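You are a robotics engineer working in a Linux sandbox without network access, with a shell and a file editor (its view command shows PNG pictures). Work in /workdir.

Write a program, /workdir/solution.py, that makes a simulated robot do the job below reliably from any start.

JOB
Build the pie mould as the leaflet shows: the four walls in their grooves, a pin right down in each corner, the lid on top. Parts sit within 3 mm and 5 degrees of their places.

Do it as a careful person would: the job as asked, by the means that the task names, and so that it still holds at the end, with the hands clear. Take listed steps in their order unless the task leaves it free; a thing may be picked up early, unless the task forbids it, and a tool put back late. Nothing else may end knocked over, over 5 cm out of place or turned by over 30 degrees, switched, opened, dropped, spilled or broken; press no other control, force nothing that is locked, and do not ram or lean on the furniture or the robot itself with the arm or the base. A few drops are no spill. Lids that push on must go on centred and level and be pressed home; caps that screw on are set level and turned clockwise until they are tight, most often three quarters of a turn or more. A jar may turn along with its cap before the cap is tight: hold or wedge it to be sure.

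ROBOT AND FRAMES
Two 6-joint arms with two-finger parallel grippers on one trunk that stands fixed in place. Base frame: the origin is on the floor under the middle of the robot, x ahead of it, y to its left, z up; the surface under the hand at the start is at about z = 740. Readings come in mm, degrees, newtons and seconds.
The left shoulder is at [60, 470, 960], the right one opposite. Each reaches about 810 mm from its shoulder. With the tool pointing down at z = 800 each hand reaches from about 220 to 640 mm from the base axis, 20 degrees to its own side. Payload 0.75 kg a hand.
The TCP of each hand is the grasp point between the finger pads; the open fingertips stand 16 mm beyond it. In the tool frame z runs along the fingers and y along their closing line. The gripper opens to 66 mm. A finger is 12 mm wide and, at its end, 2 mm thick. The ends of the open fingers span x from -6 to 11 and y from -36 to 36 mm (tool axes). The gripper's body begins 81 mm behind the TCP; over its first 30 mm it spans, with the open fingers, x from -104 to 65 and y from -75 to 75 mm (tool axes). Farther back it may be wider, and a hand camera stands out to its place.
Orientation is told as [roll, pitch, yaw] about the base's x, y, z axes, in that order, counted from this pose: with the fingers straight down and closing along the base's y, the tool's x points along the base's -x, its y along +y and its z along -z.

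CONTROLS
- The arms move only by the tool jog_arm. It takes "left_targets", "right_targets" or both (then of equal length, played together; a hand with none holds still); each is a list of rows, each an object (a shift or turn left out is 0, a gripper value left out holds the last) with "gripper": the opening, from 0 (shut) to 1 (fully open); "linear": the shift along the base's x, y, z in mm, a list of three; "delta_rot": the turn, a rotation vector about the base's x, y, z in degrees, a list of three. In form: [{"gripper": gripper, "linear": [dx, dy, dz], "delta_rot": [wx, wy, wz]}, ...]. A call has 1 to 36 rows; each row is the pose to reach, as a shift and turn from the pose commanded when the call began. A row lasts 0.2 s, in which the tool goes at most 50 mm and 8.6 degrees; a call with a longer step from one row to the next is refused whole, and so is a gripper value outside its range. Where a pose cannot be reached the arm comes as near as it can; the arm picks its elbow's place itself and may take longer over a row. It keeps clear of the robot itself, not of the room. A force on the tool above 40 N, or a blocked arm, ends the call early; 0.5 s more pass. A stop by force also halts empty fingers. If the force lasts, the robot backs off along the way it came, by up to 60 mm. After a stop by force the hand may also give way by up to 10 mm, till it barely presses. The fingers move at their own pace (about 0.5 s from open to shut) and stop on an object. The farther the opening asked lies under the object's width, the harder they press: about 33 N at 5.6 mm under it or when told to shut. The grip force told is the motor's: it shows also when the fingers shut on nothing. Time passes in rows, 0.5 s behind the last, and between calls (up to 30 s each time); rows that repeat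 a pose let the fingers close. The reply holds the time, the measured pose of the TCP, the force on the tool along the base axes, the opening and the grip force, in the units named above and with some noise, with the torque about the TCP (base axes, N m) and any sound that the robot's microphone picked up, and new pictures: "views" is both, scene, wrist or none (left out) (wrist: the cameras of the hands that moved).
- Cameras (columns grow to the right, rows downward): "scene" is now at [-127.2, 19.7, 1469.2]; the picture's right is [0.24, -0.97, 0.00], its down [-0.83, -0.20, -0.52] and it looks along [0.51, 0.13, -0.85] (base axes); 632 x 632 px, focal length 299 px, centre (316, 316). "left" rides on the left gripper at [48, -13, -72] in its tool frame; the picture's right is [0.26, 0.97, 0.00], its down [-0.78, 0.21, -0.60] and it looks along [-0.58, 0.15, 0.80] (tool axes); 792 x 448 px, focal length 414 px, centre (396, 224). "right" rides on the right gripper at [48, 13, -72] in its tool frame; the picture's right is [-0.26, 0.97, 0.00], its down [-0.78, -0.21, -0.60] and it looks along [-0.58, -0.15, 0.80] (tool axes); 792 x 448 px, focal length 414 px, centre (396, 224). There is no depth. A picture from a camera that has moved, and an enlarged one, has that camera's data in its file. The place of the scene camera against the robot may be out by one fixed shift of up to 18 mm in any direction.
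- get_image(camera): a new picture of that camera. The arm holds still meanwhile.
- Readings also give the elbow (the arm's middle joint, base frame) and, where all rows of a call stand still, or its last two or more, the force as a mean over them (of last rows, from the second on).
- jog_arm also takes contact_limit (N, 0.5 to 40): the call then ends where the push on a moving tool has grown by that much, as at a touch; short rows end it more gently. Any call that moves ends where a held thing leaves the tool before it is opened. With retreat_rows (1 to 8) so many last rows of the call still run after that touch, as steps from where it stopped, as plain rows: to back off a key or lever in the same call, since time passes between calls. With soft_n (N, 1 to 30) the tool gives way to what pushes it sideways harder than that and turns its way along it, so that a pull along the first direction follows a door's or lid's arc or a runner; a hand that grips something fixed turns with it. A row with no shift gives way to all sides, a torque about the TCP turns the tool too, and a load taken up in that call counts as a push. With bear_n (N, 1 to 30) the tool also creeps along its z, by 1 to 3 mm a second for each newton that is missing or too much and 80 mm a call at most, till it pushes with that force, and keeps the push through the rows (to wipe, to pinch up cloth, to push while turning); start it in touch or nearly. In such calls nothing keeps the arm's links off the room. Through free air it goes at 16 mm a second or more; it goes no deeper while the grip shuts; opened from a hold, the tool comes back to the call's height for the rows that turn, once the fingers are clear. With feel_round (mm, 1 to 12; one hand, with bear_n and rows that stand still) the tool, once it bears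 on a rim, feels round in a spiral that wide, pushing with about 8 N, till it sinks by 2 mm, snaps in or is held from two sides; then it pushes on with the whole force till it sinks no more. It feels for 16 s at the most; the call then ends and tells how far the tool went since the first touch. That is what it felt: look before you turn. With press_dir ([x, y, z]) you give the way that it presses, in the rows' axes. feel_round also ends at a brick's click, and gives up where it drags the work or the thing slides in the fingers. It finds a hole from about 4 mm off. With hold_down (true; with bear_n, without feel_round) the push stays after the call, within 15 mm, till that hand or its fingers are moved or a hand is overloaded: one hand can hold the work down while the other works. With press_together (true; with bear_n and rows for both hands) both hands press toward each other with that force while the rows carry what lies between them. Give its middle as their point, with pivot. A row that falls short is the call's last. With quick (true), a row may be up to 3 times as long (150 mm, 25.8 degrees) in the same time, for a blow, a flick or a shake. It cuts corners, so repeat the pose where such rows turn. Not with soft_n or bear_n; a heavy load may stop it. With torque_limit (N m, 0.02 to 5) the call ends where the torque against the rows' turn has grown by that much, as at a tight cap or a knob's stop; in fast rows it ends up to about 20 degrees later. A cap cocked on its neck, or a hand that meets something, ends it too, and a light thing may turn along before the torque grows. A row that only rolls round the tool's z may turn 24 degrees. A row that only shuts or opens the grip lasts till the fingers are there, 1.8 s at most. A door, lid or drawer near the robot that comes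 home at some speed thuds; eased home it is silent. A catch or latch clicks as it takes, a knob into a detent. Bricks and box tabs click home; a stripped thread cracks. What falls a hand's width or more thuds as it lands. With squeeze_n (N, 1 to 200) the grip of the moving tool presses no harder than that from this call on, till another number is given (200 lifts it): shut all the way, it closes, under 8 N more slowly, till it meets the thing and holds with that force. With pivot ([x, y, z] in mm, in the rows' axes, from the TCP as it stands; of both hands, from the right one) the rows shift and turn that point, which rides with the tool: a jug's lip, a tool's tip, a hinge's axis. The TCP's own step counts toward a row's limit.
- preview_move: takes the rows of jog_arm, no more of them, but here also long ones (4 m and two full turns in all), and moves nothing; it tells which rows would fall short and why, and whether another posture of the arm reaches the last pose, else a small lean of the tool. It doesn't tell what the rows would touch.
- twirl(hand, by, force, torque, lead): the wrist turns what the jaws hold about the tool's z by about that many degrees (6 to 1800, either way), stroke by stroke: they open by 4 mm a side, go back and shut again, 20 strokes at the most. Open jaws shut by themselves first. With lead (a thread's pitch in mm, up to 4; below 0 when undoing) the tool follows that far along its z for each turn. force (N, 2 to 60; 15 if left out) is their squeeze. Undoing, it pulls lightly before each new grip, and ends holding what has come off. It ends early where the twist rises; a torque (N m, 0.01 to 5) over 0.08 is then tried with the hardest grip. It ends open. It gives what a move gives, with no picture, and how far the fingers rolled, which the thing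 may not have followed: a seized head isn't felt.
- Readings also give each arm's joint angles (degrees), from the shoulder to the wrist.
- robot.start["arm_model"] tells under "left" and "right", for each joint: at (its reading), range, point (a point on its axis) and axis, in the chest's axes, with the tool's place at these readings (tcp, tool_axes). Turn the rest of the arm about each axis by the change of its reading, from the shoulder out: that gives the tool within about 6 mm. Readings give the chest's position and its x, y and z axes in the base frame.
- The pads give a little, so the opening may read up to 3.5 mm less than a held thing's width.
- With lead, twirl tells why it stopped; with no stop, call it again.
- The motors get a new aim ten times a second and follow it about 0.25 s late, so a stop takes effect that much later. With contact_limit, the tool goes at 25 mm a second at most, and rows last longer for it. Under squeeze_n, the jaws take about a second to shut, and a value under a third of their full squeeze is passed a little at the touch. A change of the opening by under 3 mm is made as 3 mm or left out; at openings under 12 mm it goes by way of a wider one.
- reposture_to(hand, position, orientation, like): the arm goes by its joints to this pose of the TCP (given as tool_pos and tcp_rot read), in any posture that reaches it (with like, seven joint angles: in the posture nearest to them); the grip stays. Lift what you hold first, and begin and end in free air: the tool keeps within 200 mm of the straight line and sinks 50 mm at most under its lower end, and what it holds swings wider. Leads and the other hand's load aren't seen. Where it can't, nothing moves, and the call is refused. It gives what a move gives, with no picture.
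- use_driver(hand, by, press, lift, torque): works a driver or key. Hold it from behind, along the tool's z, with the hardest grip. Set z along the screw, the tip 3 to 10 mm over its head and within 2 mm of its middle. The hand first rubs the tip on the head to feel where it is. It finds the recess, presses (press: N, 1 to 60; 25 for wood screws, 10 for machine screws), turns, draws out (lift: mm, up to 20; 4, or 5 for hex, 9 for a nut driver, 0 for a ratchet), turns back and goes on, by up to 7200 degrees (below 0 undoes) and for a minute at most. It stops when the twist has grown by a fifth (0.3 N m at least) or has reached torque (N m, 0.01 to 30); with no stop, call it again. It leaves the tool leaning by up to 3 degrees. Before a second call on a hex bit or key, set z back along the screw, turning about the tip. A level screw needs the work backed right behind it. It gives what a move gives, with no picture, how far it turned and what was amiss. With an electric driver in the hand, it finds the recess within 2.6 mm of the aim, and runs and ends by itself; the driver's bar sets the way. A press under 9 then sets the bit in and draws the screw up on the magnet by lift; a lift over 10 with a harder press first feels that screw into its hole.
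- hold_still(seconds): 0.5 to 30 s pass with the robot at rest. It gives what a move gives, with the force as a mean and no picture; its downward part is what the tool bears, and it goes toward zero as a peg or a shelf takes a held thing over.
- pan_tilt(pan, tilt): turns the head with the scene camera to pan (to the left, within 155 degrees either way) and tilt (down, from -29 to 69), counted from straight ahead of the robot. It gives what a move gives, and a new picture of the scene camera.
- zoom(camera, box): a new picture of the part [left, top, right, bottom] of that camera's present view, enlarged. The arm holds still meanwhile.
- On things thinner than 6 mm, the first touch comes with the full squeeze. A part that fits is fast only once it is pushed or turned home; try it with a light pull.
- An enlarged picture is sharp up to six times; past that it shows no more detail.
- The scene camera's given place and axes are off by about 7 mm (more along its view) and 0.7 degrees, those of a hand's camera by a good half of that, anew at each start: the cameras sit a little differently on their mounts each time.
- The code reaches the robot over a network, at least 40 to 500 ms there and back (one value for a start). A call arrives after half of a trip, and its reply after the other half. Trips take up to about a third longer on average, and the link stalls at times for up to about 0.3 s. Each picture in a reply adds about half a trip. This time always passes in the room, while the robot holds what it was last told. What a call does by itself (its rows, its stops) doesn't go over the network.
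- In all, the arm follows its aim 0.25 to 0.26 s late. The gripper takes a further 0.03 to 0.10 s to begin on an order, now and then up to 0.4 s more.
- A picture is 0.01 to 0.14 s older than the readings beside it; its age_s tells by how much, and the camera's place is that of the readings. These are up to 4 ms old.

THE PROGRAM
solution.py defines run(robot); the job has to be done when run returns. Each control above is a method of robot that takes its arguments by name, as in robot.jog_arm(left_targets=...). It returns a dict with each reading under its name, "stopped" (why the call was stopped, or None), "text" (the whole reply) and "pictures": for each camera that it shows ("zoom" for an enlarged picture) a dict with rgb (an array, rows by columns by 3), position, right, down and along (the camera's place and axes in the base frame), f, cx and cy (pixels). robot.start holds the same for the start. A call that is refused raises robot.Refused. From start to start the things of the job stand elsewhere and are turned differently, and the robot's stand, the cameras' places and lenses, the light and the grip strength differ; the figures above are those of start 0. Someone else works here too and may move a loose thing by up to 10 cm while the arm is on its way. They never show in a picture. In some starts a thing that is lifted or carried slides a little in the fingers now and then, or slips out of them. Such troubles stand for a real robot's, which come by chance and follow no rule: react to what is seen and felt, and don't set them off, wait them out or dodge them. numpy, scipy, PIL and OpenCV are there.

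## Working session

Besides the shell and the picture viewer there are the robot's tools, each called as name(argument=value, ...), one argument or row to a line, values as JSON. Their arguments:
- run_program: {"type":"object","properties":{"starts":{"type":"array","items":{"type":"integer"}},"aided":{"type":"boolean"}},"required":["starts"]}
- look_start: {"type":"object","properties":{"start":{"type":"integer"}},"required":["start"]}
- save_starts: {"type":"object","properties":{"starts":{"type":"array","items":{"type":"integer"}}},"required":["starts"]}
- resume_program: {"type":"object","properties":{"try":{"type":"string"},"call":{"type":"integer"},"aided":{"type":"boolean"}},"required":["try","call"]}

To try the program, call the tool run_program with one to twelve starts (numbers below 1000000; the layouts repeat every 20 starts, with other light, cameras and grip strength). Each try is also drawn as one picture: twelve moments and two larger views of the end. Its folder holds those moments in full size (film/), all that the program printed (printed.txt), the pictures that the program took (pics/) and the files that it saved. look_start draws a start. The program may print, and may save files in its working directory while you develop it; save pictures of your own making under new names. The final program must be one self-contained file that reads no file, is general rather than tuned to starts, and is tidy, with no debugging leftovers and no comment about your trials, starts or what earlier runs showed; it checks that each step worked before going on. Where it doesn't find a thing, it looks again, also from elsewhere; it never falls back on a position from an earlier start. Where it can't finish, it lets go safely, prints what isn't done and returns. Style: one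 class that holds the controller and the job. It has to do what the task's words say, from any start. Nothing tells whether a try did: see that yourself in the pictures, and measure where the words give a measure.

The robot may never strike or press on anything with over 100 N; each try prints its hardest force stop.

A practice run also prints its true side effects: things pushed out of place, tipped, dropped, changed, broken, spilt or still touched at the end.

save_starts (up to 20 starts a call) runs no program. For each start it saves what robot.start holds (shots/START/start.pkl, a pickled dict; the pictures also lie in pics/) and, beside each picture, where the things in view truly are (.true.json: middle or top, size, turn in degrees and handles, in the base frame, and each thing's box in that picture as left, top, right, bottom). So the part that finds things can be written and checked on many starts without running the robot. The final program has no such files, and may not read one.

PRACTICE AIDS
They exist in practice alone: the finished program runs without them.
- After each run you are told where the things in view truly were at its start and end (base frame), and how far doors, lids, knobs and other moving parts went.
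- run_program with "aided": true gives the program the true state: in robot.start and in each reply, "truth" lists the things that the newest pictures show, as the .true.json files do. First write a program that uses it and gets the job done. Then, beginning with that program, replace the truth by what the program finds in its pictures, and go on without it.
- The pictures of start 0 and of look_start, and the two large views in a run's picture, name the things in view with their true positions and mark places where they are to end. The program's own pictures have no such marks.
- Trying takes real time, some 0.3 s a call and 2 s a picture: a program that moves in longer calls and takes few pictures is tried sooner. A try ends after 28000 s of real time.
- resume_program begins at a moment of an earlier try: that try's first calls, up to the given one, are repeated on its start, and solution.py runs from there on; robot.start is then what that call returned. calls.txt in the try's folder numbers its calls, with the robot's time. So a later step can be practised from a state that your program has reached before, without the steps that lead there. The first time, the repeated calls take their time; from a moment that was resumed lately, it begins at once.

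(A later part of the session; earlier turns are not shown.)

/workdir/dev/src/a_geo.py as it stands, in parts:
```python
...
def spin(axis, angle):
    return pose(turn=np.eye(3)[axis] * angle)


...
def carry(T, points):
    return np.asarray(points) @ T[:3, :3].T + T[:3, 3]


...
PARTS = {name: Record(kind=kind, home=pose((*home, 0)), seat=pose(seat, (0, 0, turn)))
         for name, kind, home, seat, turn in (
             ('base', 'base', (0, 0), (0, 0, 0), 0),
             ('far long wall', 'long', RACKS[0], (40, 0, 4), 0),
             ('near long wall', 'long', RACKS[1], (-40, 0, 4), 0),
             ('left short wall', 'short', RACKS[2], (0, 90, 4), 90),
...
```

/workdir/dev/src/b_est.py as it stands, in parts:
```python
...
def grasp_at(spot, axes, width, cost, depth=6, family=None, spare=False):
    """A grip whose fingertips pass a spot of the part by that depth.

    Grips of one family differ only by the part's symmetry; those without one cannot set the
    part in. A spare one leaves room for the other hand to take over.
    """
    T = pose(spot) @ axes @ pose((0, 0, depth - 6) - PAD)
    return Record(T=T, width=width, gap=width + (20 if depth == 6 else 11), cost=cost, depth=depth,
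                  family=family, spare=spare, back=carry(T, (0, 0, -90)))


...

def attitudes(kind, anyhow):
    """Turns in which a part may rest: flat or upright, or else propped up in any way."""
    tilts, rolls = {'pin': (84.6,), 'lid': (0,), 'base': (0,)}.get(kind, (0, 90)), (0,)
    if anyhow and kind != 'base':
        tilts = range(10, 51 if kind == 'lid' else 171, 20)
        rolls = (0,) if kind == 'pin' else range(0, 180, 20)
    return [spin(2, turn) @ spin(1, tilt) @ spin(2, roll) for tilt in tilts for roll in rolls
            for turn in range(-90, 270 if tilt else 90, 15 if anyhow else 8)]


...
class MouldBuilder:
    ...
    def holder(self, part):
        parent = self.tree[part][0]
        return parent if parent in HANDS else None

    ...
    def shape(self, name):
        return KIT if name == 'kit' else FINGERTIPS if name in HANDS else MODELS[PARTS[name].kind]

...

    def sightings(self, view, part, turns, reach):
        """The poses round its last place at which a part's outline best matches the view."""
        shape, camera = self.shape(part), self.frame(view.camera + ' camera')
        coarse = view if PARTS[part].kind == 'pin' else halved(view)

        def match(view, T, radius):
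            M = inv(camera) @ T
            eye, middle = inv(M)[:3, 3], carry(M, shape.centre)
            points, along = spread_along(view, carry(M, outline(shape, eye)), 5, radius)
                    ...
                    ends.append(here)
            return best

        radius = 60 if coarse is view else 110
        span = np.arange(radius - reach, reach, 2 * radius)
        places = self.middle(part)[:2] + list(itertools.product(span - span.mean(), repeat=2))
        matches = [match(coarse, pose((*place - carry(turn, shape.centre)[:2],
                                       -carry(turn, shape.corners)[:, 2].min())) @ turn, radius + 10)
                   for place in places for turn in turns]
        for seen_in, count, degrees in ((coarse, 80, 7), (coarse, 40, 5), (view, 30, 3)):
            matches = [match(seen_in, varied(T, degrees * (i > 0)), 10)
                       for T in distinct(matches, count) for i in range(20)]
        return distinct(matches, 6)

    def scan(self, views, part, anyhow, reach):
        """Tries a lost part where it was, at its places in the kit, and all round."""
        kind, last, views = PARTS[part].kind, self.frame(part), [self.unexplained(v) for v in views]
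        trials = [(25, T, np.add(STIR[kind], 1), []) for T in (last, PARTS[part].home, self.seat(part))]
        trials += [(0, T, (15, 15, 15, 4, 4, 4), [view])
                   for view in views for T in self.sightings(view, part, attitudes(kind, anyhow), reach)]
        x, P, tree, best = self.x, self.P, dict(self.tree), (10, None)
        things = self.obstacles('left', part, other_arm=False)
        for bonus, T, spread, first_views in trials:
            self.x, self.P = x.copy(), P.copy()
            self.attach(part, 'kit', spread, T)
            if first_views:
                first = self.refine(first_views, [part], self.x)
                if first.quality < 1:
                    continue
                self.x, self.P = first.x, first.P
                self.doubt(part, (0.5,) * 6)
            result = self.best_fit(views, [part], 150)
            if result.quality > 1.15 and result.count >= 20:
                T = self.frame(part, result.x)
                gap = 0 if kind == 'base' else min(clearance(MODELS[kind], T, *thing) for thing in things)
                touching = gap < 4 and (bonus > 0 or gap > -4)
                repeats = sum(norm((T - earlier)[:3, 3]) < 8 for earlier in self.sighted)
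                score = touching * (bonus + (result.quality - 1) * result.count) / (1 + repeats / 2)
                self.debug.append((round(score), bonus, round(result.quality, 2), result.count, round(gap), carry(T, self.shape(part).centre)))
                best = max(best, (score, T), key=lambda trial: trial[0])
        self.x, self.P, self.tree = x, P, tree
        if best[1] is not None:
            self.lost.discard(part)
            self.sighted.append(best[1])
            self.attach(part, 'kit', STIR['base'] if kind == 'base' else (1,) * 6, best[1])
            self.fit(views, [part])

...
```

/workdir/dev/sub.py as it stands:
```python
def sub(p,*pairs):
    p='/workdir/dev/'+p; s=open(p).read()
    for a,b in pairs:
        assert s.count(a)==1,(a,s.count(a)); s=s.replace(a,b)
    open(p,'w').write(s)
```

```bash
cd /workdir/dev && cat src/d_job.py
```

```text
    # ------------------------------------------------------------ planning

    def effort(self, hand, *tools):
        """The cost of the postures for these tool poses, of which the first counts most."""
        costs = [strain(self.solve(hand, T)) for T in tools]
        return (costs[0] + np.max(costs, 0)) / 2

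    def crowding(self, hand, T, gap, obstacles, touch=0):
        """The cost of how near the hand is to things with the tool at T."""
        fingers, *rest = [min(clearance(*body, *thing) for thing in obstacles)
                          for body in self.arm_bodies(hand, self.solve(hand, T), gap)[:3]]
        if fingers + touch < 0 or min(rest) < 2:
            return np.inf
        return 1 / (fingers + touch + 1) + 20 / min(rest)

    def outward(self, part):
        """A short wall comes in from outside, between the round knuckles, which guide it."""
        side = np.sign(PARTS[part].seat[1, 3]) if PARTS[part].kind == 'short' else 0
        return side * self.frame('base')[:3, 1]

    def seatings(self, hand, part, grasp, seat):
        """Ways (cost, pose of the part, last pose of the tool) to set a part on its seat.

        A long wall beyond the reach of an upright grip goes in leaning toward the arm and is
        pushed upright between the loosened fingers.
        """
        kind = PARTS[part].kind
        toward = np.sign(carry(inv(seat), self.frame(hand + ' base')[:3, 3])[0])
        hover = pose((RISE[kind] + 20) * UP + 18 * self.outward(part))
        for lean in (0, 6, 9, 12, 15, 18) if kind == 'long' else (0,):
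            goal, last = seat @ spin(1, toward * lean), seat @ grasp
            cost = self.effort(hand, goal @ grasp, hover @ goal @ grasp)
            if lean and cost < np.inf:
                pad = carry(grasp, PAD)
                last = seat @ pose(pad - (2 * toward, 0, 0), (0, toward * (lean + 7), 0)) @ pose(-pad) @ grasp
                cost += 3 + lean / 3 + self.effort(hand, last) / 2
            if cost < np.inf:
                yield cost, goal, last

    def access(self, hand, part, grasp, things):
        """The cost of how tight the way to a grip on a part at rest is."""
        at, cost = self.frame(part), 0
        T, things = at @ grasp.T, things + [(self.shape(part), at)]
        for back in (0, 15, 35):
            if cost < np.inf:
                cost = max(cost, self.crowding(hand, pose(back * way_out(T, False)) @ T, grasp.gap,
                                               things, touch=(6 - grasp.depth) / 2))
        return cost

    def plan(self, part):
        """The next legs of a part's way: one hand's to the seat, or two in relay by a station."""
        kind, at, holder = PARTS[part].kind, self.frame(part), self.holder(part)
        things = {hand: self.obstacles(hand, part, other_arm=False) for hand in HANDS}
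        families, starts = {}, []
        for grasp in grasps(kind):
            families.setdefault(grasp.family, []).append(grasp)
        if holder:
            T, width = inv(at) @ self.frame(holder), max(3, round(self.gap[holder]))
            families[holder] = [grasp_at((0, 0, 0), spin(2, turn) @ T @ pose(PAD), width, 0, family=holder)
                                for turn in TURNS[kind]]
            starts = [(0, holder, families[holder][0])]
        for hand in () if holder else HANDS:
            tools = at @ np.array([grasp.T for grasp in grasps(kind)])
            whim = min(self.tries[part] - 1, 3) * self.random.random(len(tools))
            starts += [(cost + grasp.cost, hand, grasp) for cost, grasp in zip(
                whim + self.effort(hand, tools, raised(tools, 50)), grasps(kind)) if cost < np.inf]

        def start(hand, grasp):
            return 0 if holder else self.access(hand, part, grasp, things[hand])

        @functools.lru_cache(None)
        def finish(hand, family):
            """The cost of the best way to the seat with such a grip, and the tool's pose there."""
            ways = [(cost, grasp, goal) for grasp in (families[family] if family else ())
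                    for cost, goal, _ in self.seatings(hand, part, grasp.T, self.seat(part))]
            cost, best = cheapest(ways, lambda grasp, goal: self.crowding(
                hand, goal @ grasp.T, grasp.gap, things[hand] + [(MODELS[kind], goal)]))
            return cost, best and best[1] @ best[0].T

        def whole_way(hand, grasp):
            cost = finish(hand, grasp.family)[0]
            return cost + start(hand, grasp) if cost < np.inf else cost

        cost, direct = cheapest(starts, whole_way)
        if cost > 18:
            starts = [(a + start(hand, grasp), hand, grasp) for a, hand, grasp in starts]
            onward = {hand: 25 + min(30, *(finish(OTHER[hand], family)[0] for family in families))
                      for hand in HANDS}
            ends = [(grasp.cost + min(finish(hand, grasp.family)[0], onward[hand] if grasp.spare else np.inf),
                     hand, grasp) for hand in HANDS for grasp in grasps(kind)]
            legs = self.relay(part, starts, ends, things, cost)
            if legs:
                return legs
        if not direct:
            raise RuntimeError(f'no hand can bring the {part} to its place')
        hand, grasp = direct
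        return [Record(hand=hand, grasp=grasp, tools=[at @ grasp.T, finish(hand, grasp.family)[1]])]

    def relay(self, part, starts, ends, things, limit):
        """The best two legs from one of the starts to one of the ends, if there are cheap enough."""
        kind, pairs = PARTS[part].kind, []
        fees, stations = map(np.array, zip(*self.stations(part)))
        for giver, taker in itertools.product(HANDS, repeat=2):
            seconds = [(b, grasp) for b, hand, grasp in ends if hand == taker and b < limit]
            if not seconds or giver == taker and kind != 'lid':
                continue
            costs = np.array([b + fees + self.effort(taker, stations @ grasp.T) / 2
                              for b, grasp in seconds], np.float32)
            backs = np.array([grasp.back for _, grasp in seconds])
            for a, hand, first in starts:
                if hand == giver and a < limit:
                    totals = costs + (a + self.effort(giver, stations @ first.T) / 2).astype(np.float32)
                    apart = (norm(backs - first.back, axis=1) > 125) | (kind == 'lid')
                    pairs += [(totals[i, k], giver, first, taker, seconds[i][1], stations[k])
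                              for i, k in enumerate(totals.argmin(1)) if apart[i] and totals[i, k] < limit]

        def meeting(giver, first, taker, second, station):
            apart = np.inf if kind == 'lid' else min(
                clearance(mine, first.T, theirs, second.T)
                for mine in (finger_model(first.width), palm_model(giver))
                for theirs in (finger_model(second.width), palm_model(taker)))
            if apart < 7:
                return np.inf
            return 30 / apart + sum(self.crowding(hand, station @ grasp.T, grasp.gap, things[hand])
                                    for hand, grasp in ((giver, first), (taker, second)))

        _, best = cheapest(pairs, meeting, patience=300)
        if best:
            giver, first, taker, second, station = best
            return [Record(hand=giver, grasp=first, station=station,
                           tools=[self.frame(part) @ first.T, station @ first.T]),
                    Record(hand=taker, grasp=second)]

    def stations(self, part):
        """Poses (fee, pose) at which a part can change hands: the lid on the board, others aloft."""
        shape = self.shape(part)
        if part == 'lid':
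            things = self.obstacles('left', part, other_arm=False)[1:]
            places = [pose((x, y, 0), (0, 0, turn)) for x in range(-150, 80, 20)
                      for y in range(-260, 261, 40) for turn in range(0, 360, 30)]
            return [(0, T) for T in places
                    if np.all(np.abs(carry(T, shape.corners)[:, :2] + (31, 0)) < (175, 350))
                    and all(clearance(shape, raised(T, 1), *thing) > 0.9
                            and clearance(LID_MARGIN, T, *thing) > 0 for thing in things)]
        x, y = (self.frame('left base') + self.frame('right base'))[:2, 3] / 2
        return [(abs(aside) / 100 + tilt / 80 + max(0, -110 - x - ahead) / 15,
                 pose((x + ahead, y + aside, 166 + tilt / 2), (0, 0, turn))
                 @ spin(1, tilt) @ spin(2, roll) @ pose(-shape.centre))
                for ahead in (230, 300, 370, 430) for aside in (-60, 0, 60) for turn in range(0, 360, 30)
                for tilt in (0, 40, 80) for roll in (range(0, 360, 45) if tilt else (0,))]

    def watch(self, hand, part=None, tools=()):
        """Parks a hand where its camera sees the mould, clear of the other at these tool poses."""
        worker = OTHER[hand]
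        postures = [self.solve(worker, raised(T, height)) for T in tools for height in (0, 70)]
        halfway = [(self.q[worker] + q) / 2 for q in postures[1:2]]
        busy = [body for q in halfway + postures for body in self.arm_bodies(worker, q)]
        target, options = self.frame('base')[:3, 3] + 50 * UP, []
        for distance, aside, tilt in itertools.product(
                (300, 370, 440, 520, 620), range(-60, 61, 15), (-15, 0, 10, 20)):
            T = viewpoint(hand, target, distance, 90 * HANDS[hand] + aside, tilt)
            q = self.solve(hand, T)
            options.append((strain(q) / 2 + distance / 100 + (aside / 35) ** 2 + abs(tilt - 15) / 15
                            + min(1, norm(q - self.q[hand]) / 10), T))
        things = self.obstacles(hand, other_arm=False)

        def surcharge(T):
            q = self.solve(hand, T)
            room = min(self.room(hand, q, things), 2 * self.room(hand, q, self.arm_bodies(worker)))
            apart = self.room(hand, q, busy) if busy else 200
            if room < 30 or apart < 35:
                return np.inf
            if not part:
                return 150 / apart
            corners, eye = self.shape(part).corners, (T @ MOUNTS[hand])[:3, 3]
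            foot = carry(raised(self.seat(part), RISE[PARTS[part].kind]), corners[corners[:, 2] < 20])
            return 150 / apart + 4 * screened(busy[-8:-4], eye, foot).mean()

        _, choice = cheapest(options, surcharge)
        if not choice:
            raise RuntimeError(f'the {hand} hand finds no place to watch from')
        if norm(self.solve(hand, choice[0]) - self.q[hand]) > 4:
            self.travel(hand, choice[0])
        self.clear_view(hand)

    # ------------------------------------------------------------ handling a part

    def reach(self, hand, part, grasp):
        """Looks at a part from close by and brings the open fingers round it."""
        aloft, planned = self.holder(part), self.frame(part)

        def tool(back):
            T = self.frame(part) @ grasp.T
            return pose(back * way_out(T, aloft)) @ T

        self.grip(hand, OPEN)
        obstacles = self.obstacles(hand)
        stand_off = next((back for back in (45, 65, 90)
                          if self.room(hand, self.solve(hand, tool(back)), obstacles) > 8), 120)
        self.travel(hand, tool(stand_off))
        if not self.locate(part):
            self.travel(hand, tool(stand_off - 15) @ pose((0, 0, -70)))
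            self.require(part)
            self.travel(hand, tool(stand_off))
        if np.abs(carry(planned - self.frame(part), self.shape(part).corners)).max() > 14:
            raise RuntimeError(f'the {part} has moved')
        if self.seated(part):
            raise RuntimeError(f'the {part} is in its place after all')
        self.grip(hand, grasp.gap)
        self.slide(hand, tool(25), 8)
        shallow = grasp.depth < 6 and not aloft
        self.slide(hand, tool(-shallow), free=not shallow)
        self.settle(hand, tool(-shallow), PAD, (1.6, 1.6, 0.8 * grasp.depth), free=not shallow)

    def pick(self, hand, part, grasp):
        """Takes a part from where it rests, or from the other hand."""
        giver = self.holder(part)
        self.reach(hand, part, grasp)
        self.grip(hand, 0)
        if not max(EMPTY, grasp.width - 8) < self.gap[hand] < grasp.width + 5:
            self.grip(hand, grasp.gap)
            raise RuntimeError(f'the fingers missed the {part}')
        centred = inv(self.frame(hand)) @ self.frame(part)
        centred[1, 3] -= carry(centred @ grasp.T, PAD)[1]
        self.attach(part, hand, (1, 0.4, 1, 2, 1, 1), self.frame(hand) @ centred)
        if giver:
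            self.grip(giver, self.gap[giver] + 20)
            self.slide(giver, self.frame(giver) @ pose((0, 0, -50)), 10)
        else:
            self.slide(hand, raised(self.frame(hand), 30), 7, free=False)
            self.back_off(hand)

    def fetch(self, part):
        """Gets a part into the hand that can set it in."""
        for _ in range(4):
            first, *second = self.plan(part)
            self.watch(OTHER[first.hand], None if second else part, first.tools)
            if not self.holder(part):
                self.pick(first.hand, part, first.grasp)
            if not second:
                return
            if part == 'lid':
                self.insert(part, first.station)
                self.require(part)
            else:
                self.require(part)
                self.travel(first.hand, first.station @ inv(self.frame(part)) @ self.frame(first.hand))
                self.require(part)
                self.pick(second[0].hand, part, second[0].grasp)
        raise RuntimeError(f'the {part} only goes from hand to hand')

    def mouth(self, part):
        """How far the hole for a pin lies off its place, as the short wall stands now."""
        wall = part.split()[1] + ' short wall'
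        self.locate(wall)
        holes = carry(self.frame(wall), [(0, -40, 72), (0, 40, 72)]) - self.seat(part)[:3, 3]
        return min(holes * (1, 1, 0), key=norm)

    def insert(self, part, seat):
        """Lines a held part up over a seat, lowers it, and lets go."""
        hand, kind = self.holder(part), PARTS[part].kind
        things, rise, out = self.obstacles(hand, part, other_arm=False), RISE[kind], self.outward(part)
        grasp = inv(self.frame(part)) @ self.frame(hand)
        _, choice = cheapest(
            [way for turn in TURNS[kind] for way in self.seatings(hand, part, grasp, seat @ spin(2, turn))],
            lambda goal, _: self.crowding(hand, raised(goal, 3) @ grasp, self.gap[hand] + 12, things))
        if not choice:
            raise RuntimeError(f'the {part} cannot be set in with this grip')
        goal, last = choice

        def tool(height, shift=0):
            return pose(height * UP + shift) @ goal @ inv(self.frame(part)) @ self.frame(hand)

        def line_up(height, shift=0, free=True):
            foot = (inv(self.frame(hand)) @ self.frame(part))[:3, 3]
            self.settle(hand, tool(height, shift), foot, free=free)

        self.watch(OTHER[hand], part, [tool(0)])
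        mouth = self.mouth(part) if kind == 'pin' else np.zeros(3)
        self.travel(hand, tool(rise + 22, mouth + 18 * out))
        self.require(part)
        if out.any():
            line_up(rise + 10, 10 * out)
        for _ in range(4):
            line_up(rise + 8, mouth)
            self.require(part)
            if norm((self.frame(part) - pose(mouth) @ goal)[:2, 3]) < 1.4:
                break
        self.slide(hand, tool(rise - 6, mouth), 2, free=False)
        for height in (rise - 12, 19, -2) if kind == 'pin' else (-2,):
            self.slide(hand, tool(height, mouth * (norm(mouth) < 2)), 3, free=False)
        if kind == 'lid':
            line_up(0, free=False)
        self.rest(hand)
        down = tool(0)
        self.attach(part, 'kit', (1,) * 6)
        self.grip(hand, self.gap[hand] + 12)
        if norm(turn_of(inv(goal) @ seat)[:2]) > 1:
            self.slide(hand, last, 1.5, free=False)
            self.attach(part, 'kit', (1, 1, 2, 1, 1, 1), seat)
        self.withdraw(hand, down, out)

    def withdraw(self, hand, down, lean):
        """Lifts the loosened fingers off; first one of them stands a wall up that leans that way."""
        for nudge in (5, 3) if lean.any() else ():
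            self.slide(hand, pose(-nudge * lean) @ down, 1.5)
        self.slide(hand, raised(self.frame(hand), 35), 6)

    def straighten(self, part):
        """Stands up a wall that leans in its groove."""
        kind, at = PARTS[part].kind, self.frame(part)
        seat = min((self.seat(part) @ spin(2, turn) for turn in TURNS[kind]), key=lambda T: norm(T - at))
        things = {hand: self.obstacles(hand, part, other_arm=False) for hand in HANDS}
        _, choice = cheapest(
            [(grasp.cost + self.effort(hand, seat @ grasp.T, raised(at @ grasp.T, 45)), hand, grasp)
             for hand in HANDS for grasp in grasps(kind) if grasp.family],
            lambda hand, grasp: self.access(hand, part, grasp, things[hand])
            + self.crowding(hand, seat @ grasp.T, 24, things[hand]))
        if not choice:
            raise RuntimeError(f'no hand reaches the leaning {part}')
        hand, grasp = choice
        self.watch(OTHER[hand], part, [seat @ grasp.T])
        self.reach(hand, part, grasp)
        self.grip(hand, 14)
        self.withdraw(hand, seat @ grasp.T, seat[:3, 0] * np.sign(seat[:3, 0] @ at[:3, 2]))
        self.attach(part, 'kit', (1,) * 6, seat)

    def set_down(self, part):
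        """Lowers a held part, as it is, onto a free spot of the board and lets go."""
        hand, middle = self.holder(part), self.middle(part)
        bodies = self.arm_bodies(hand)[:2] + [(self.shape(part), self.frame(part))]
        lowest = min(carry(T, shape.corners)[:, 2].min() for shape, T in bodies)
        tools = [pose((x - middle[0], y - middle[1], 30 - lowest)) @ self.frame(hand)
                 for x in range(-140, 81, 40) for y in range(-280, 281, 40)]
        obstacles = self.obstacles(hand)
        _, choice = cheapest(
            [(self.effort(hand, T, raised(T, -30)) + norm(T - self.frame(hand)) / 200, T) for T in tools],
            lambda T: 300 / max(1e-9, self.room(hand, self.solve(hand, T), obstacles) - 15))
        if not choice:
            raise RuntimeError(f'there is no place to put the {part} down')
        self.travel(hand, choice[0])
        self.slide(hand, raised(choice[0], -30), 4, free=False)
        self.attach(part, 'kit', (1,) * 6)
        self.lost.add(part)
        self.grip(hand, self.gap[hand] + 20)
        self.slide(hand, pose(50 * way_out(choice[0], False)) @ self.frame(hand), 7)

    # ------------------------------------------------------------ setbacks

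    def back_off(self, hand, least=0):
        """Draws a hand up, or else back, till it and what it holds are free of things."""
        for step in range(5):
            obstacles, here = self.obstacles(hand), self.frame(hand)
            if step >= least and self.room(hand, self.q[hand], obstacles) > 4:
                return
            ways = [raised(here, 25), here @ pose((0, 0, -25))]
            if self.room(hand, self.q[hand], self.arm_bodies(OTHER[hand])) < 15:
                ways.reverse()
            self.slide(hand, min(ways, key=lambda T: self.effort(hand, T) == np.inf), 7, free=False)

    def recover(self, part):
        """After a setback: notes whether the part has left the fingers, and frees both hands."""
        for hand in HANDS:
            self.rest(hand)
        holder = self.holder(part)
        if not holder or self.gap[holder] < EMPTY:
            self.attach(part, 'kit', (1,) * 6)
            self.lost.add(part)
        for hand in sorted(HANDS, key=lambda hand: hand == holder):
            self.back_off(hand, least=2 * (hand == holder and part in self.lost))

    def search(self, part):
        """Looks for a lost part with the head and a hand, from one place after another."""
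        target = self.middle(part) * (1, 1, 0)
        near, far = sorted(HANDS, key=lambda hand: norm(self.frame(hand + ' base')[:3, 3] - target))
        for hand, distance, anyhow, reach in ((near, 300, False, 150), (near, 280, True, 75),
                                              (far, 380, False, 300), (near, 380, True, 150)):
            self.watch(OTHER[hand])
            obstacles, scene = self.obstacles(hand), self.frame('scene camera')[:3, 3]

            def surcharge(T):
                q = self.solve(hand, T)
                if self.room(hand, q, obstacles) < 50:
                    return np.inf
                ground = target + 60 * np.array(list(itertools.product((-1, 0, 1), (-1, 0, 1), (0,))))
                return 5 * screened(self.arm_bodies(hand, q), scene, ground).mean()

            places = [viewpoint(hand, target, distance, heading, tilt)
                      for heading in range(0, 360, 20) for tilt in (-50, -35, -20, 0, 15)]
            _, choice = cheapest([(self.effort(hand, T) + 4 * (T @ MOUNTS[hand])[2, 2]
                                   + self.random.random(), T) for T in places], surcharge)
            if choice:
                self.travel(hand, choice[0])
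                self.clear_view(hand)
            views = [self.take('scene', target, max(0.7, reach / 250)), self.take(hand)]
            for view in views:
                self.fit([view], self.landmarks())
            self.scan(views, part, anyhow, reach)
            if part not in self.lost:
                return self.review([other for other in self.known(part) if not self.fast(other)], views)
        raise RuntimeError(f'the {part} is not to be found')

    # ------------------------------------------------------------ the job

    def misfit(self, part, height):
        """How far a part's point at that height is from its place, sideways and up; its tilt and skew."""
        off = inv(self.seat(part)) @ self.frame(part)
        miss = carry(off, height * UP) - height * UP
        if part in self.lost or self.holder(part):
            return np.full(4, np.inf)
        return np.array([norm(miss[:2]), abs(miss[2]), np.arccos(min(1, off[2, 2])) / RAD,
                         abs(off[0, 1]) / RAD])

    def seated(self, part):
        """Whether the part was in its place when it was last seen."""
        height, limits = {'pin': (70, (3, 2, 6, np.inf)), 'lid': (20, (2.3, 2, 3, 3))}.get(
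            PARTS[part].kind, (36, (2.8, 3, 4, 3)))
        return all(self.misfit(part, height) < limits)

    def grooved(self, part):
        """Whether the part is a wall that stands in its groove, upright or not."""
        return PARTS[part].kind in WALLS and all(self.misfit(part, 0) < (4, 4, 15, 4))

    def fast(self, part):
        """Whether the part is a pin that is right down, or a wall that such a pin holds."""
        return any(self.seated(pin) and part.split()[0] in pin.split() and (part == pin or self.grooved(part))
                   for pin in PARTS if PARTS[pin].kind == 'pin')

    def next_part(self):
        """A lost part, or one in hand, or else the first in the leaflet that needs work."""
        wanting = [part for part in PARTS if not self.seated(part) and not (
            self.grooved(part) and (self.fast(part) or self.nudges[part] >= 3))]
        return min(wanting, key=lambda part: (part not in self.lost, not self.holder(part)), default=None)

    def work_on(self, part):
        if part in self.lost:
            return self.search(part)
        if self.holder(part) and self.tries[part] % 5 == 0:
            return self.set_down(part)
        if self.grooved(part):
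            self.nudges[part] += 1
            self.straighten(part)
        else:
            self.fetch(part)
            self.insert(part, self.seat(part))
        self.require(part)
        loose = [wall for wall in self.known(part) if self.grooved(wall) and not self.fast(wall)]
        self.review(['base', *loose], self.look('base', 0.55))

    def assemble(self):
        self.find_kit()
        for hand in HANDS:
            self.take_command(hand)
        for hand in HANDS:
            self.watch(OTHER[hand])
            self.calibrate(hand)
        upset = None
        while upset or self.next_part():
            part = upset or self.next_part()
            self.tries[part] += 1
            if self.tries[part] > 24:
                raise RuntimeError(f'the {part} will not go into its place')
            try:
                if upset:
                    upset = None
                    self.recover(part)
                else:
                    self.work_on(part)
            except (RuntimeError, self.robot.Refused) as setback:
                print(f'Setback: {setback}.')
                upset = part

    def clear_hands(self):
        """Puts down what is still held and parks both hands away from the mould."""
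        for part in filter(self.holder, PARTS):
            self.set_down(part)
        for hand in self.aim:
            self.back_off(hand)
            self.watch(hand)

    def build(self):
        for stage in (self.assemble, self.clear_hands):
            try:
                stage()
            except (RuntimeError, self.robot.Refused) as failure:
                print(f'Stopped: {failure}.')
        undone = [part for part in PARTS if not self.seated(part)]
        print('Not in place: ' + ', '.join(undone) + '.' if undone else 'The mould is built.')
```

```bash
cd /workdir/dev && cat src/y_dbg.py mk.py t_cases.py; ls
```

```text
# ================================================================ development harness
import pickle, time, traceback, base64, zlib
np.set_printoptions(suppress=True, linewidth=220, precision=1)
LOG = open('trace.txt', 'w')
cv2.setNumThreads(1)


class Tap:
    def __init__(s, robot):
        s.r, s.start, s.Refused, s.log, s.n, s.clock, s.truth = robot, robot.start, robot.Refused, [], FIRST_CALL, 0, []
        s.owner = None

    def __getattr__(s, name):
        def call(**kw):
            reply = getattr(s.r, name)(**kw)
            s.n += 1
            s.clock = reply.get('clock', s.clock)
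            if reply.get('truth'):
                s.truth = reply['truth']
            slim = {k: v for k, v in reply.items() if k not in ('pictures',)}
            slim['pictures'] = {c: {k: v for k, v in p.items() if k != 'rgb'} for c, p in reply.get('pictures', {}).items()}
            s.log.append(dict(n=s.n, name=name, kw=kw, reply=slim))
            if s.clock > LIMIT and not getattr(s, 'over', 0):
                s.over = 1
                raise TimeoutError('harness limit')
            if reply.get('stopped'):
                print(f'[{s.n}] STOPPED', reply['stopped'])
            return reply
        return call


TRUE_NAMES = {'long': 'long mould wall', 'short': 'short mould wall', 'pin': 'corner pin', 'lid': 'wooden mould lid', 'base': 'mould base'}
CENTRE_Z = {'long': 36, 'short': 36, 'pin': 40, 'lid': 21, 'base': 7}
_make_view = make_view


def make_view(camera, picture):
    view = _make_view(camera, picture)
    view.rgb = picture['rgb']
    return view


class Debug(MouldBuilder):
    depth = 0

    def say(s, *a):
        print(f'[{s.robot.n} {s.robot.clock:.0f}s]' + ' ' * s.depth, *a, flush=True, file=LOG)

    def state(s):
        return pickle.loads(pickle.dumps({k: v for k, v in vars(s).items() if k not in ('robot', 'lenses', 'snaps', 'depth', 'results', 'moves', 'fits') and not callable(v)}))

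    def versus(s, part):
        things = s.robot.truth['things'] if isinstance(s.robot.truth, dict) else s.robot.truth
        base = [t for t in things if t['name'] == 'mould base']
        if base:
            s.origin = np.r_[base[0]['centre'][:2], 752]
        kind = PARTS[part].kind
        T = s.frame(part)
        mine = carry(T, (0, 0, CENTRE_Z[kind]))
        tilt = np.degrees(np.arccos(np.clip(T[2, 2], -1, 1)))
        sd = np.sqrt(np.diag(s.spread_of(part, mine)))
        text = f'at {T[:3, 3]} turn {turn_of(T @ inv(PARTS[part].seat)) if kind != "pin" else np.degrees(T[:2, 2])} sd {sd}'
        same = [t for t in things if t['name'] == TRUE_NAMES[kind]]
        if same and hasattr(s, 'origin'):
            t = min(same, key=lambda t: norm(t['centre'] - s.origin - mine))
            text += f' | err {mine - (t["centre"] - s.origin)} tilt {tilt:.1f}/{t["tilt"]} yaw {t["yaw"]}'
        return text

    def spread_of(s, name, point):
        J = s.motion(name, s.x)
        J = J[:3] + np.cross(J[3:].T, point).T
        return J @ s.P @ J.T

    def refine(s, *a, **k):
        r = super().refine(*a, **k)
        s.results.append(r)
        return r

    def take(s, *a, **k):
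        view = super().take(*a, **k)
        view.n = s.robot.n
        return view

    def fit(s, views, names, *a, **k):
        s.results, before, t0 = [], s.state(), time.process_time()
        good = super().fit(views, names, *a, **k)
        best = max(s.results, key=lambda r: r.merit)
        s.fits.append(dict(state=before, views=[(v.camera, getattr(v, 'n', s.robot.n)) for v in views], names=names, a=a, k=k, good=good))
        dx = getattr(best, 'x', before['x']) - before['x']
        surprise = dx @ np.linalg.solve(before['P'] + 1e-8 * np.eye(len(dx)), dx)
        s.say(f'fit#{len(s.fits) - 1}', [v.camera + str(getattr(v, 'n', '')) for v in views], names[0], len(names), 'OK' if good else 'BAD',
              f'q {best.quality:.2f} n {best.count} m {best.merit:.0f} chi {surprise:.0f} others {sorted({round(max(r.merit, -999)) for r in s.results})[::-1][1:3]} {time.process_time() - t0:.1f}s',
              s.versus(names[0]) if names[0] in PARTS else '')
        if OVERLAYS:
            for v in views:
                im = v.rgb.copy()
                for x, colour in ((before['x'], (255, 0, 255)), (getattr(best, 'x', s.x), (0, 255, 255) if good else (255, 255, 0))):
                    for u in s.samples(v, names, x, step=7 if colour[1] == 0 else 4).spots - .5:
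                        cv2.circle(im, (int(u[0] * 16), int(u[1] * 16)), 8, colour, -1, cv2.LINE_AA, 4)
                cv2.putText(im, f'fit{len(s.fits) - 1} {v.camera}{getattr(v, "n", "")} {names[0]}', (3, 14), 0, .5, (0, 255, 0))
                cv2.imwrite(f'ov_{len(s.fits) - 1:03d}_{v.camera}.jpg', im[..., ::-1], [cv2.IMWRITE_JPEG_QUALITY, 88])
        return good

    def travel(s, hand, T):
        import sys
        for part in s.load(hand):
            if part in s.drops and sys._getframe(1).f_code.co_name == 'insert':
                path = s.route(hand, s.solve(hand, T))
                k = max(1, int(s.drops.pop(part) * len(path)))
                s.drive(hand, path[:k])
                s.rest(hand, s.gap[hand] + 14, rows=3)
                s.rest(hand, 0, rows=5)
                raise RuntimeError(f'INJECTED drop of the {part} at {s.middle(part)}')
        return super().travel(hand, T)

    def drive(s, hand, path, *a, **k):
        q0, lead = s.q[hand].copy(), s.lead[hand].copy()
        result = super().drive(hand, path, *a, **k)
        miss = (s.frame(hand) - s.tool_at(hand, path[-1]))[:3, 3]
        s.moves.append(dict(n=s.robot.n, hand=hand, q0=q0, path=np.array(path), q=s.q[hand].copy(), lead=lead, a=a, k=k, aim=s.aim[hand].copy(),
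                            held=[p for p in PARTS if s.holder(p) == hand]))
        if VERBOSE:
            s.say(f'drive {hand} rows {len(path)} {a} at {carry(s.frame(hand), PAD)} miss {miss} dq', np.array2string(s.q[hand] - path[-1], precision=2))
        return result


def traced(name):
    def method(s, *a, **k):
        s.say(name, *[x for x in a if isinstance(x, (str, int, float))])
        if name in SNAP:
            s.snaps[s.robot.n] = (name, [x for x in a if isinstance(x, str)], s.state())
        s.depth += 1
        try:
            result = getattr(super(Debug, s), name)(*a, **k)
        except Exception as error:
            s.say(name, 'raised', repr(error))
            raise
        finally:
            s.depth -= 1
        if name == 'grip':
            s.say(' gap', s.gap[a[0]])
        return result
    return method


for _name in TRACE:
    if hasattr(MouldBuilder, _name):
        setattr(Debug, _name, traced(_name))


def run(robot):
    tap = Tap(robot)
    if RESUME:
        state, lenses = pickle.loads(zlib.decompress(base64.b85decode(RESUME)))
        b = Debug.__new__(Debug)
        vars(b).update(state, robot=tap, lenses=lenses)
    else:
        b = Debug(tap)
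    b.snaps, b.moves, b.fits, b.results = {}, [], [], []
    if not RESUME:
        rng = np.random.default_rng(int(1000 * np.abs(robot.start['left_tool_pos']).sum()))
        names = list(PARTS)
        b.drops = {names[rng.integers(lo, hi)]: rng.uniform(0.1, 0.9) for lo, hi, p in DROPS if rng.random() < p}
    try:
        exec(SCRIPT, {**globals(), 'b': b})
    except Exception:
        print(traceback.format_exc()[-700:])
        for camera in ('scene', 'left', 'right'):
            b.take(camera)
        b.take('scene', (-40, 0, 0), 1.2)
    finally:
        lenses = {c: Record(camera=c, f=l.f, centre=l.centre, size=l.size) for c, l in b.lenses.items()}
        with open('log.pkl', 'wb') as f:
            pickle.dump(dict(log=tap.log, snaps=b.snaps, moves=b.moves, fits=b.fits, lenses=lenses, end=b.state()), f)
        LOG.close()
        print('cpu', time.process_time())
"""mk.py final | mk.py [key=value ...]  -> writes /workdir/solution.py"""
import sys,pickle,zlib,base64,glob
S='/workdir/dev/src/'
core=''.join(open(S+f).read() for f in ('a_geo.py','b_est.py','c_move.py','d_job.py'))
if sys.argv[1:]==['final']:
    open('/workdir/solution.py','w').write(core+open(S+'z_run.py').read()); sys.exit()
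o=dict(a.split('=',1) for a in sys.argv[1:])
res=''; first=0
if 'resume' in o:
    run,n=o['resume'].split(':'); L=pickle.load(open(glob.glob(f'/workdir/runs/{run}*/log.pkl')[0],'rb')); first=int(n)
    name,args,state=L['snaps'][first]; print('resuming at',name,args)
    res=base64.b85encode(zlib.compress(pickle.dumps((state,L['lenses'])))).decode()
head=f'''

OVERLAYS={o.get('ov','1')}
VERBOSE={o.get('v','1')}
FIRST_CALL={first}
LIMIT={o.get('limit','2000')}
DROPS={o.get('drops','()')}
SCRIPT={o.get('script','b.build()').replace(';;',chr(10))!r}
SNAP=('work_on','insert','pick','search','calibrate','recover','clear_hands')
TRACE=('find_kit','calibrate','plan','watch','pick','insert','fetch','grip','locate','work_on','search','scan','recover','mouth','reach','straighten','set_down','clear_hands','withdraw','review','back_off')
RESUME={res!r}
'''
open('/workdir/solution.py','w').write(core+head+open(S+'y_dbg.py').read())
from rep import *
cases=[c for c in pickle.load(open('cases.pkl','rb')) if c['k']<=2]
k,m=int(sys.argv[1]),int(sys.argv[2]); sel=sys.argv[3:] 
cases=[c for c in cases if not sel or any(s in c['run']+':'+c['part'] for s in sel)]
R=None
for c in cases[k::m]:
    if R is None or os.path.basename(R.dir)!=c['run']: R=Run(c['run'])
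    b,v2,f=R.fit(c['i']+1); b.fit(v2,f['names']); views=[R.view(*R.L['fits'][c['i']]['views'][0])]+v2
    b.debug=[]; b.sighted=[]; part=c['part']; t=time.time()
    b.scan(views,part,True,110)
    err=norm(b.middle(part)-c['truth'][0])
    print(c['run'],c['k'],part,c['truth'],'LOST' if part in b.lost else ('ok' if err<5 else 'WRONG')+f' {err:.1f}',f'{time.time()-t:.0f}s',[(*d[:5],round(norm(d[5]-c['truth'][0]))) for d in sorted(b.debug,key=lambda d:-d[0])[:4]].__repr__().replace('np.float64',''),flush=True)
an3.pkl
an3.py
an3b.py
an3c.py
ba1.py
ba2.py
ba_G.pkl
ba_init.pkl
cases.pkl
chk.py
fing.py
fing0.pkl
fing2.py
kin.py
lib.py
mk.py
mkcases.py
mo.py
mont.py
pv.py
rep.py
sag.py
src
src_012
src_013
sub.py
t_cases.py
t_col.py
t_dbg.py
t_drift.py
t_fing.py
t_fr.py
t_lie.py
t_mv.py
t_mv2.py
t_mv3.py
t_ov.py
t_plan.py
t_rev.py
t_sag.py
t_sag2.py
t_scan.py
t_slide.py
t_time.py
tr.sh
tv.py
vis0.py
x1.py
x2.py
x3.py
x4.py
x5.py
x_common.py
x_j.py
```

```bash
cd /workdir/dev && cat sub.py && python3 - <<'EOF'
from sub import sub
sub('src/b_est.py',
('''def attitudes(kind, anyhow):
    """Turns in which a part may rest: flat or upright, or else propped up in any way."""
    tilts, rolls = {'pin': (84.6,), 'lid': (0,), 'base': (0,)}.get(kind, (0, 90)), (0,)
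    if anyhow and kind != 'base':
        tilts = range(10, 51 if kind == 'lid' else 171, 20)
        rolls = (0,) if kind == 'pin' else range(0, 180, 20)
    return [spin(2, turn) @ spin(1, tilt) @ spin(2, roll) for tilt in tilts for roll in rolls
            for turn in range(-90, 270 if tilt else 90, 15 if anyhow else 8)]
''','''@functools.lru_cache(None)
def attitudes(kind):
    """Turns in which a part may rest: flat, upright, or propped up in any way."""
    level = {'pin': (84.6,), 'lid': (0,), 'base': (0,)}.get(kind, (0, 90))
    propped = {'lid': (10, 30, 50), 'base': ()}.get(kind, range(10, 171, 20))
    rolls = (0,) if kind == 'pin' else range(0, 180, 20)
    angles = [(turn, tilt, 0) for tilt in level for turn in range(-90, 270 if tilt else 90, 8)]
    angles += itertools.product(range(0, 360, 15), propped, rolls)
    return [spin(2, turn) @ spin(1, tilt) @ spin(2, roll) for turn, tilt, roll in angles]
'''),
('def sightings(self, view, part, turns, reach):','def sightings(self, view, part, reach):'),
('for place in places for turn in turns]','for place in places for turn in attitudes(PARTS[part].kind)]'),
('def scan(self, views, part, anyhow, reach):','def scan(self, views, part, reach):'),
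('self.sightings(view, part, attitudes(kind, anyhow), reach)]','self.sightings(view, part, reach)]'),
('gap > -4)','gap > -7)'),
('''                self.debug.append((round(score), bonus, round(result.quality, 2), result.count, round(gap), carry(T, self.shape(part).centre)))
''',''),
("gap=width + (20 if depth == 6 else 11)","gap=width + (20 if depth == 6 else 9)"),
)
sub('src/d_job.py',
('''        for hand, distance, anyhow, reach in ((near, 300, False, 150), (near, 280, True, 75),
                                              (far, 380, False, 300), (near, 380, True, 150)):
''','''        for hand, distance, reach in ((near, 300, 110), (near, 380, 220), (far, 420, 330)):
'''),
('self.scan(views, part, anyhow, reach)','self.scan(views, part, reach)'),
('''        """A lost part, or one in hand, or else the first in the leaflet that needs work."""
''','''        """A lost part, or one in hand, or else the next in the leaflet; like parts may swap turns."""
'''),
('''        return min(wanting, key=lambda part: (part not in self.lost, not self.holder(part)), default=None)
''','''        return min(wanting, default=None, key=lambda part: (
            part not in self.lost, not self.holder(part),
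            PARTS[part].kind != PARTS[wanting[0]].kind, self.tries[part] // 7))
'''),
)
EOF
sed -i 's/b.scan(views,part,True,110)/b.scan(views,part,110)/' t_cases.py
cat t_plan.py t_lie.py rep.py
```

```text
def sub(p,*pairs):
    p='/workdir/dev/'+p; s=open(p).read()
    for a,b in pairs:
        assert s.count(a)==1,(a,s.count(a)); s=s.replace(a,b)
    open(p,'w').write(s)
import pickle,time,sys,json,traceback
exec(compile(''.join(open('/workdir/dev/src/'+f).read() for f in ('a_geo.py','b_est.py','c_move.py','d_job.py')),'/tmp/all.py','exec'))
open('/tmp/all.py','w').write(''.join(open('/workdir/dev/src/'+f).read() for f in ('a_geo.py','b_est.py','c_move.py','d_job.py')))
np.set_printoptions(suppress=True,linewidth=200,precision=1)
BASE={0:(410,130),1:(460,-20),2:(560,30),3:(560,130),4:(460,30),6:(510,130),7:(460,130),8:(410,80),9:(610,30),10:(510,-70),11:(510,30),12:(560,-20),16:(510,-20),17:(610,130)}
def desc(G):
    z=G[:3,2]; return f"s{carry(G,PAD)[1]:.0f},z{carry(G,PAD)[2]:.0f} t{np.degrees(np.arccos(np.clip(-z[2],-1,1))):.0f}{'^' if G[2,0]>0.01 else 'v'}{'+' if z[1]>0 else '-'}"
class Fake(MouldBuilder):
    rows=0
    def find_kit(s): s.tree['stand']=('kit',STILL,pose((-s.base[0],-s.base[1],-752))); s.doubt('stand',[5,5,3,.1,.1,.5],0)
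    def take_command(s,h): s.aim[h]=s.q[h]
    def take(s,*a): pass
    def fit(s,*a,**k): return True
    def look(s,*p): return []
    def review(s,*p): pass
    def calibrate(s,h):
        if s.cal: super().calibrate(h)
    def send(s,h,aims,gap=None):
        if gap is not None: s.gap[h]=gap if gap else s.w
    def drive(s,h,path,free=True): s.q[h]=np.array(path[-1]); s.rows+=len(path)
    def plan(s,part):
        t=time.time(); L=super().plan(part)
        s.out.append(part+': '+' > '.join(f"{l.hand[0].upper()} {desc(l.grasp.T)} w{l.grasp.width}"+(f" e{min(s.solve(l.hand,T)[2] for T in l.tools):.0f}"+(f" lean{np.degrees(np.arcsin(abs(l.tools[1][2,1]))):.0f}" if abs(l.tools[1][2,1])>.02 else '') if hasattr(l,'tools') else '') for l in L)+(f' ({time.time()-t:.0f}s)' if time.time()-t>5 else '')); return L
    def pick(s,h,p,g): s.w=g.width; super().pick(h,p,g)
    def insert(s,part,seat):
        super().insert(part,seat); s.attach(part,'kit',[1]*6,seat)
if __name__=='__main__':
  for st in map(int,sys.argv[1:]) if len(sys.argv)>1 else BASE:
    d=pickle.load(open(f'/workdir/shots/{st}/start.pkl','rb')); b=Fake(Record(start=d,Refused=KeyboardInterrupt)); b.base=BASE[st]; b.out=[]; b.cal=False; t=time.time()
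    try: b.build()
    except Exception as e: b.out.append('FAIL '+repr(e)+' '+' '.join(f'{f.name}:{f.lineno}' for f in traceback.extract_tb(e.__traceback__)[1:] if 'all' in f.filename))
    print(st,BASE[st],f'rows {b.rows} time {time.time()-t:.0f}','\n   '+' | '.join(b.out),flush=True)
import sys; args=sys.argv[1:]; sys.argv=['x']
exec(open('t_plan.py').read().split("if __name__")[0])
class Fake(Fake):
    def route(s,hand,goal):
        try: return super().route(hand,goal)
        except RuntimeError:
            print('route fail',hand,s.q[hand],goal,s.frame(hand)[:3,3],s.tool_at(hand,goal)[:3,3],'other',s.q[OTHER[hand]],s.frame(OTHER[hand])[:3,3])
            ob=s.obstacles(hand)
            print([round(s.room(hand,q,ob)) for q in np.linspace(s.q[hand],goal,20)])
            print([round(s.room(hand,q,s.arm_bodies(OTHER[hand]))) for q in np.linspace(s.q[hand],goal,20)])
            raise
want=args[0]; rng=np.random.default_rng(int(args[1])); N=int(args[2])
names=[p for p in PARTS if PARTS[p].kind==want]
for n in range(N):
    st=rng.choice(list(BASE)); part=rng.choice(names)
    d=pickle.load(open(f'/workdir/shots/{st}/start.pkl','rb')); b=Fake(Record(start=d,Refused=KeyboardInterrupt)); b.base=BASE[st]; b.out=[]; b.cal=False; t=time.time()
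    b.find_kit()
    for h in HANDS: b.take_command(h)
    for p in PARTS:
        if p==part: break
        b.attach(p,'kit',[1]*6,b.seat(p))
    for h in HANDS: b.watch(h)
    shape=b.shape(part); things=b.obstacles('left',part,other_arm=False)[1:]
    while True:
        c=PARTS[part].home[:2,3]+(PARTS[part].seat[:2,3]-PARTS[part].home[:2,3])*rng.random()+rng.normal(0,45,2)
        turn=spin(2,rng.uniform(0,360))@spin(1,{'pin':84.6,'lid':0}.get(want,90))
        T=pose((*c-carry(turn,shape.centre)[:2],-carry(turn,shape.corners)[:,2].min()))@turn
        if all(clearance(shape,raised(T,1),*th)>0.3 for th in things): break
    b.attach(part,'kit',[1]*6,T); b.tries[part]=2
    try:
        b.fetch(part); b.insert(part,b.seat(part)); b.out.append('OK')
    except Exception as e: b.out.append('FAIL '+repr(e)+' '+' '.join(f'{f.name}:{f.lineno}' for f in traceback.extract_tb(e.__traceback__)[1:] if 'all' in f.filename))
    print(st,c,f'up {np.degrees(np.arctan2(T[1,2],T[0,2])):.0f} {time.time()-t:.0f}s',' | '.join(o.replace(part+': ','') for o in b.out),flush=True)
"""offline access to the fits of a run"""
from lib import *
import json
from PIL import Image
from vis0 import sheet
class Run:
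    def __init__(s,r):
        s.dir=rundir(r); s.L=load(r); s.pics={}
        files=sorted(f for f in glob.glob(s.dir+'/pics/*.png') if '/000_' not in f); k=0
        for e in s.L['log']:
            for c,p in e['reply']['pictures'].items():
                s.pics[e['n']]=(files[k] if k<len(files) else None,p); k+=1
    def view(s,camera,n):
        f,p=s.pics[n]; rgb=np.array(Image.open(f).convert('RGB')); v=make_view(camera,dict(p,rgb=rgb)); v.rgb=rgb; v.n=n; return v
    def builder(s,state,cls=None):
        cls=cls or MouldBuilder; b=cls.__new__(cls); vars(b).update(pickle.loads(pickle.dumps(state)),lenses=s.L['lenses']); return b
    def fit(s,i,cls=None):
        f=s.L['fits'][i]; return s.builder(f['state'],cls),[s.view(*v) for v in f['views']],f
def wire(b,v,bodies,im=None,colour=(0,255,255)):
    im=v.rgb.copy() if im is None else im
    for shape,T in bodies:
        M=inv(b.frame(v.camera+' camera'))@T
        pts,_=spread_along(v,carry(M,outline(shape,inv(M)[:3,3])),3,0)
        for u in pixels(v,pts)-.5: cv2.circle(im,(int(u[0]*16),int(u[1]*16)),6,colour,-1,cv2.LINE_AA,4)
    return im
```

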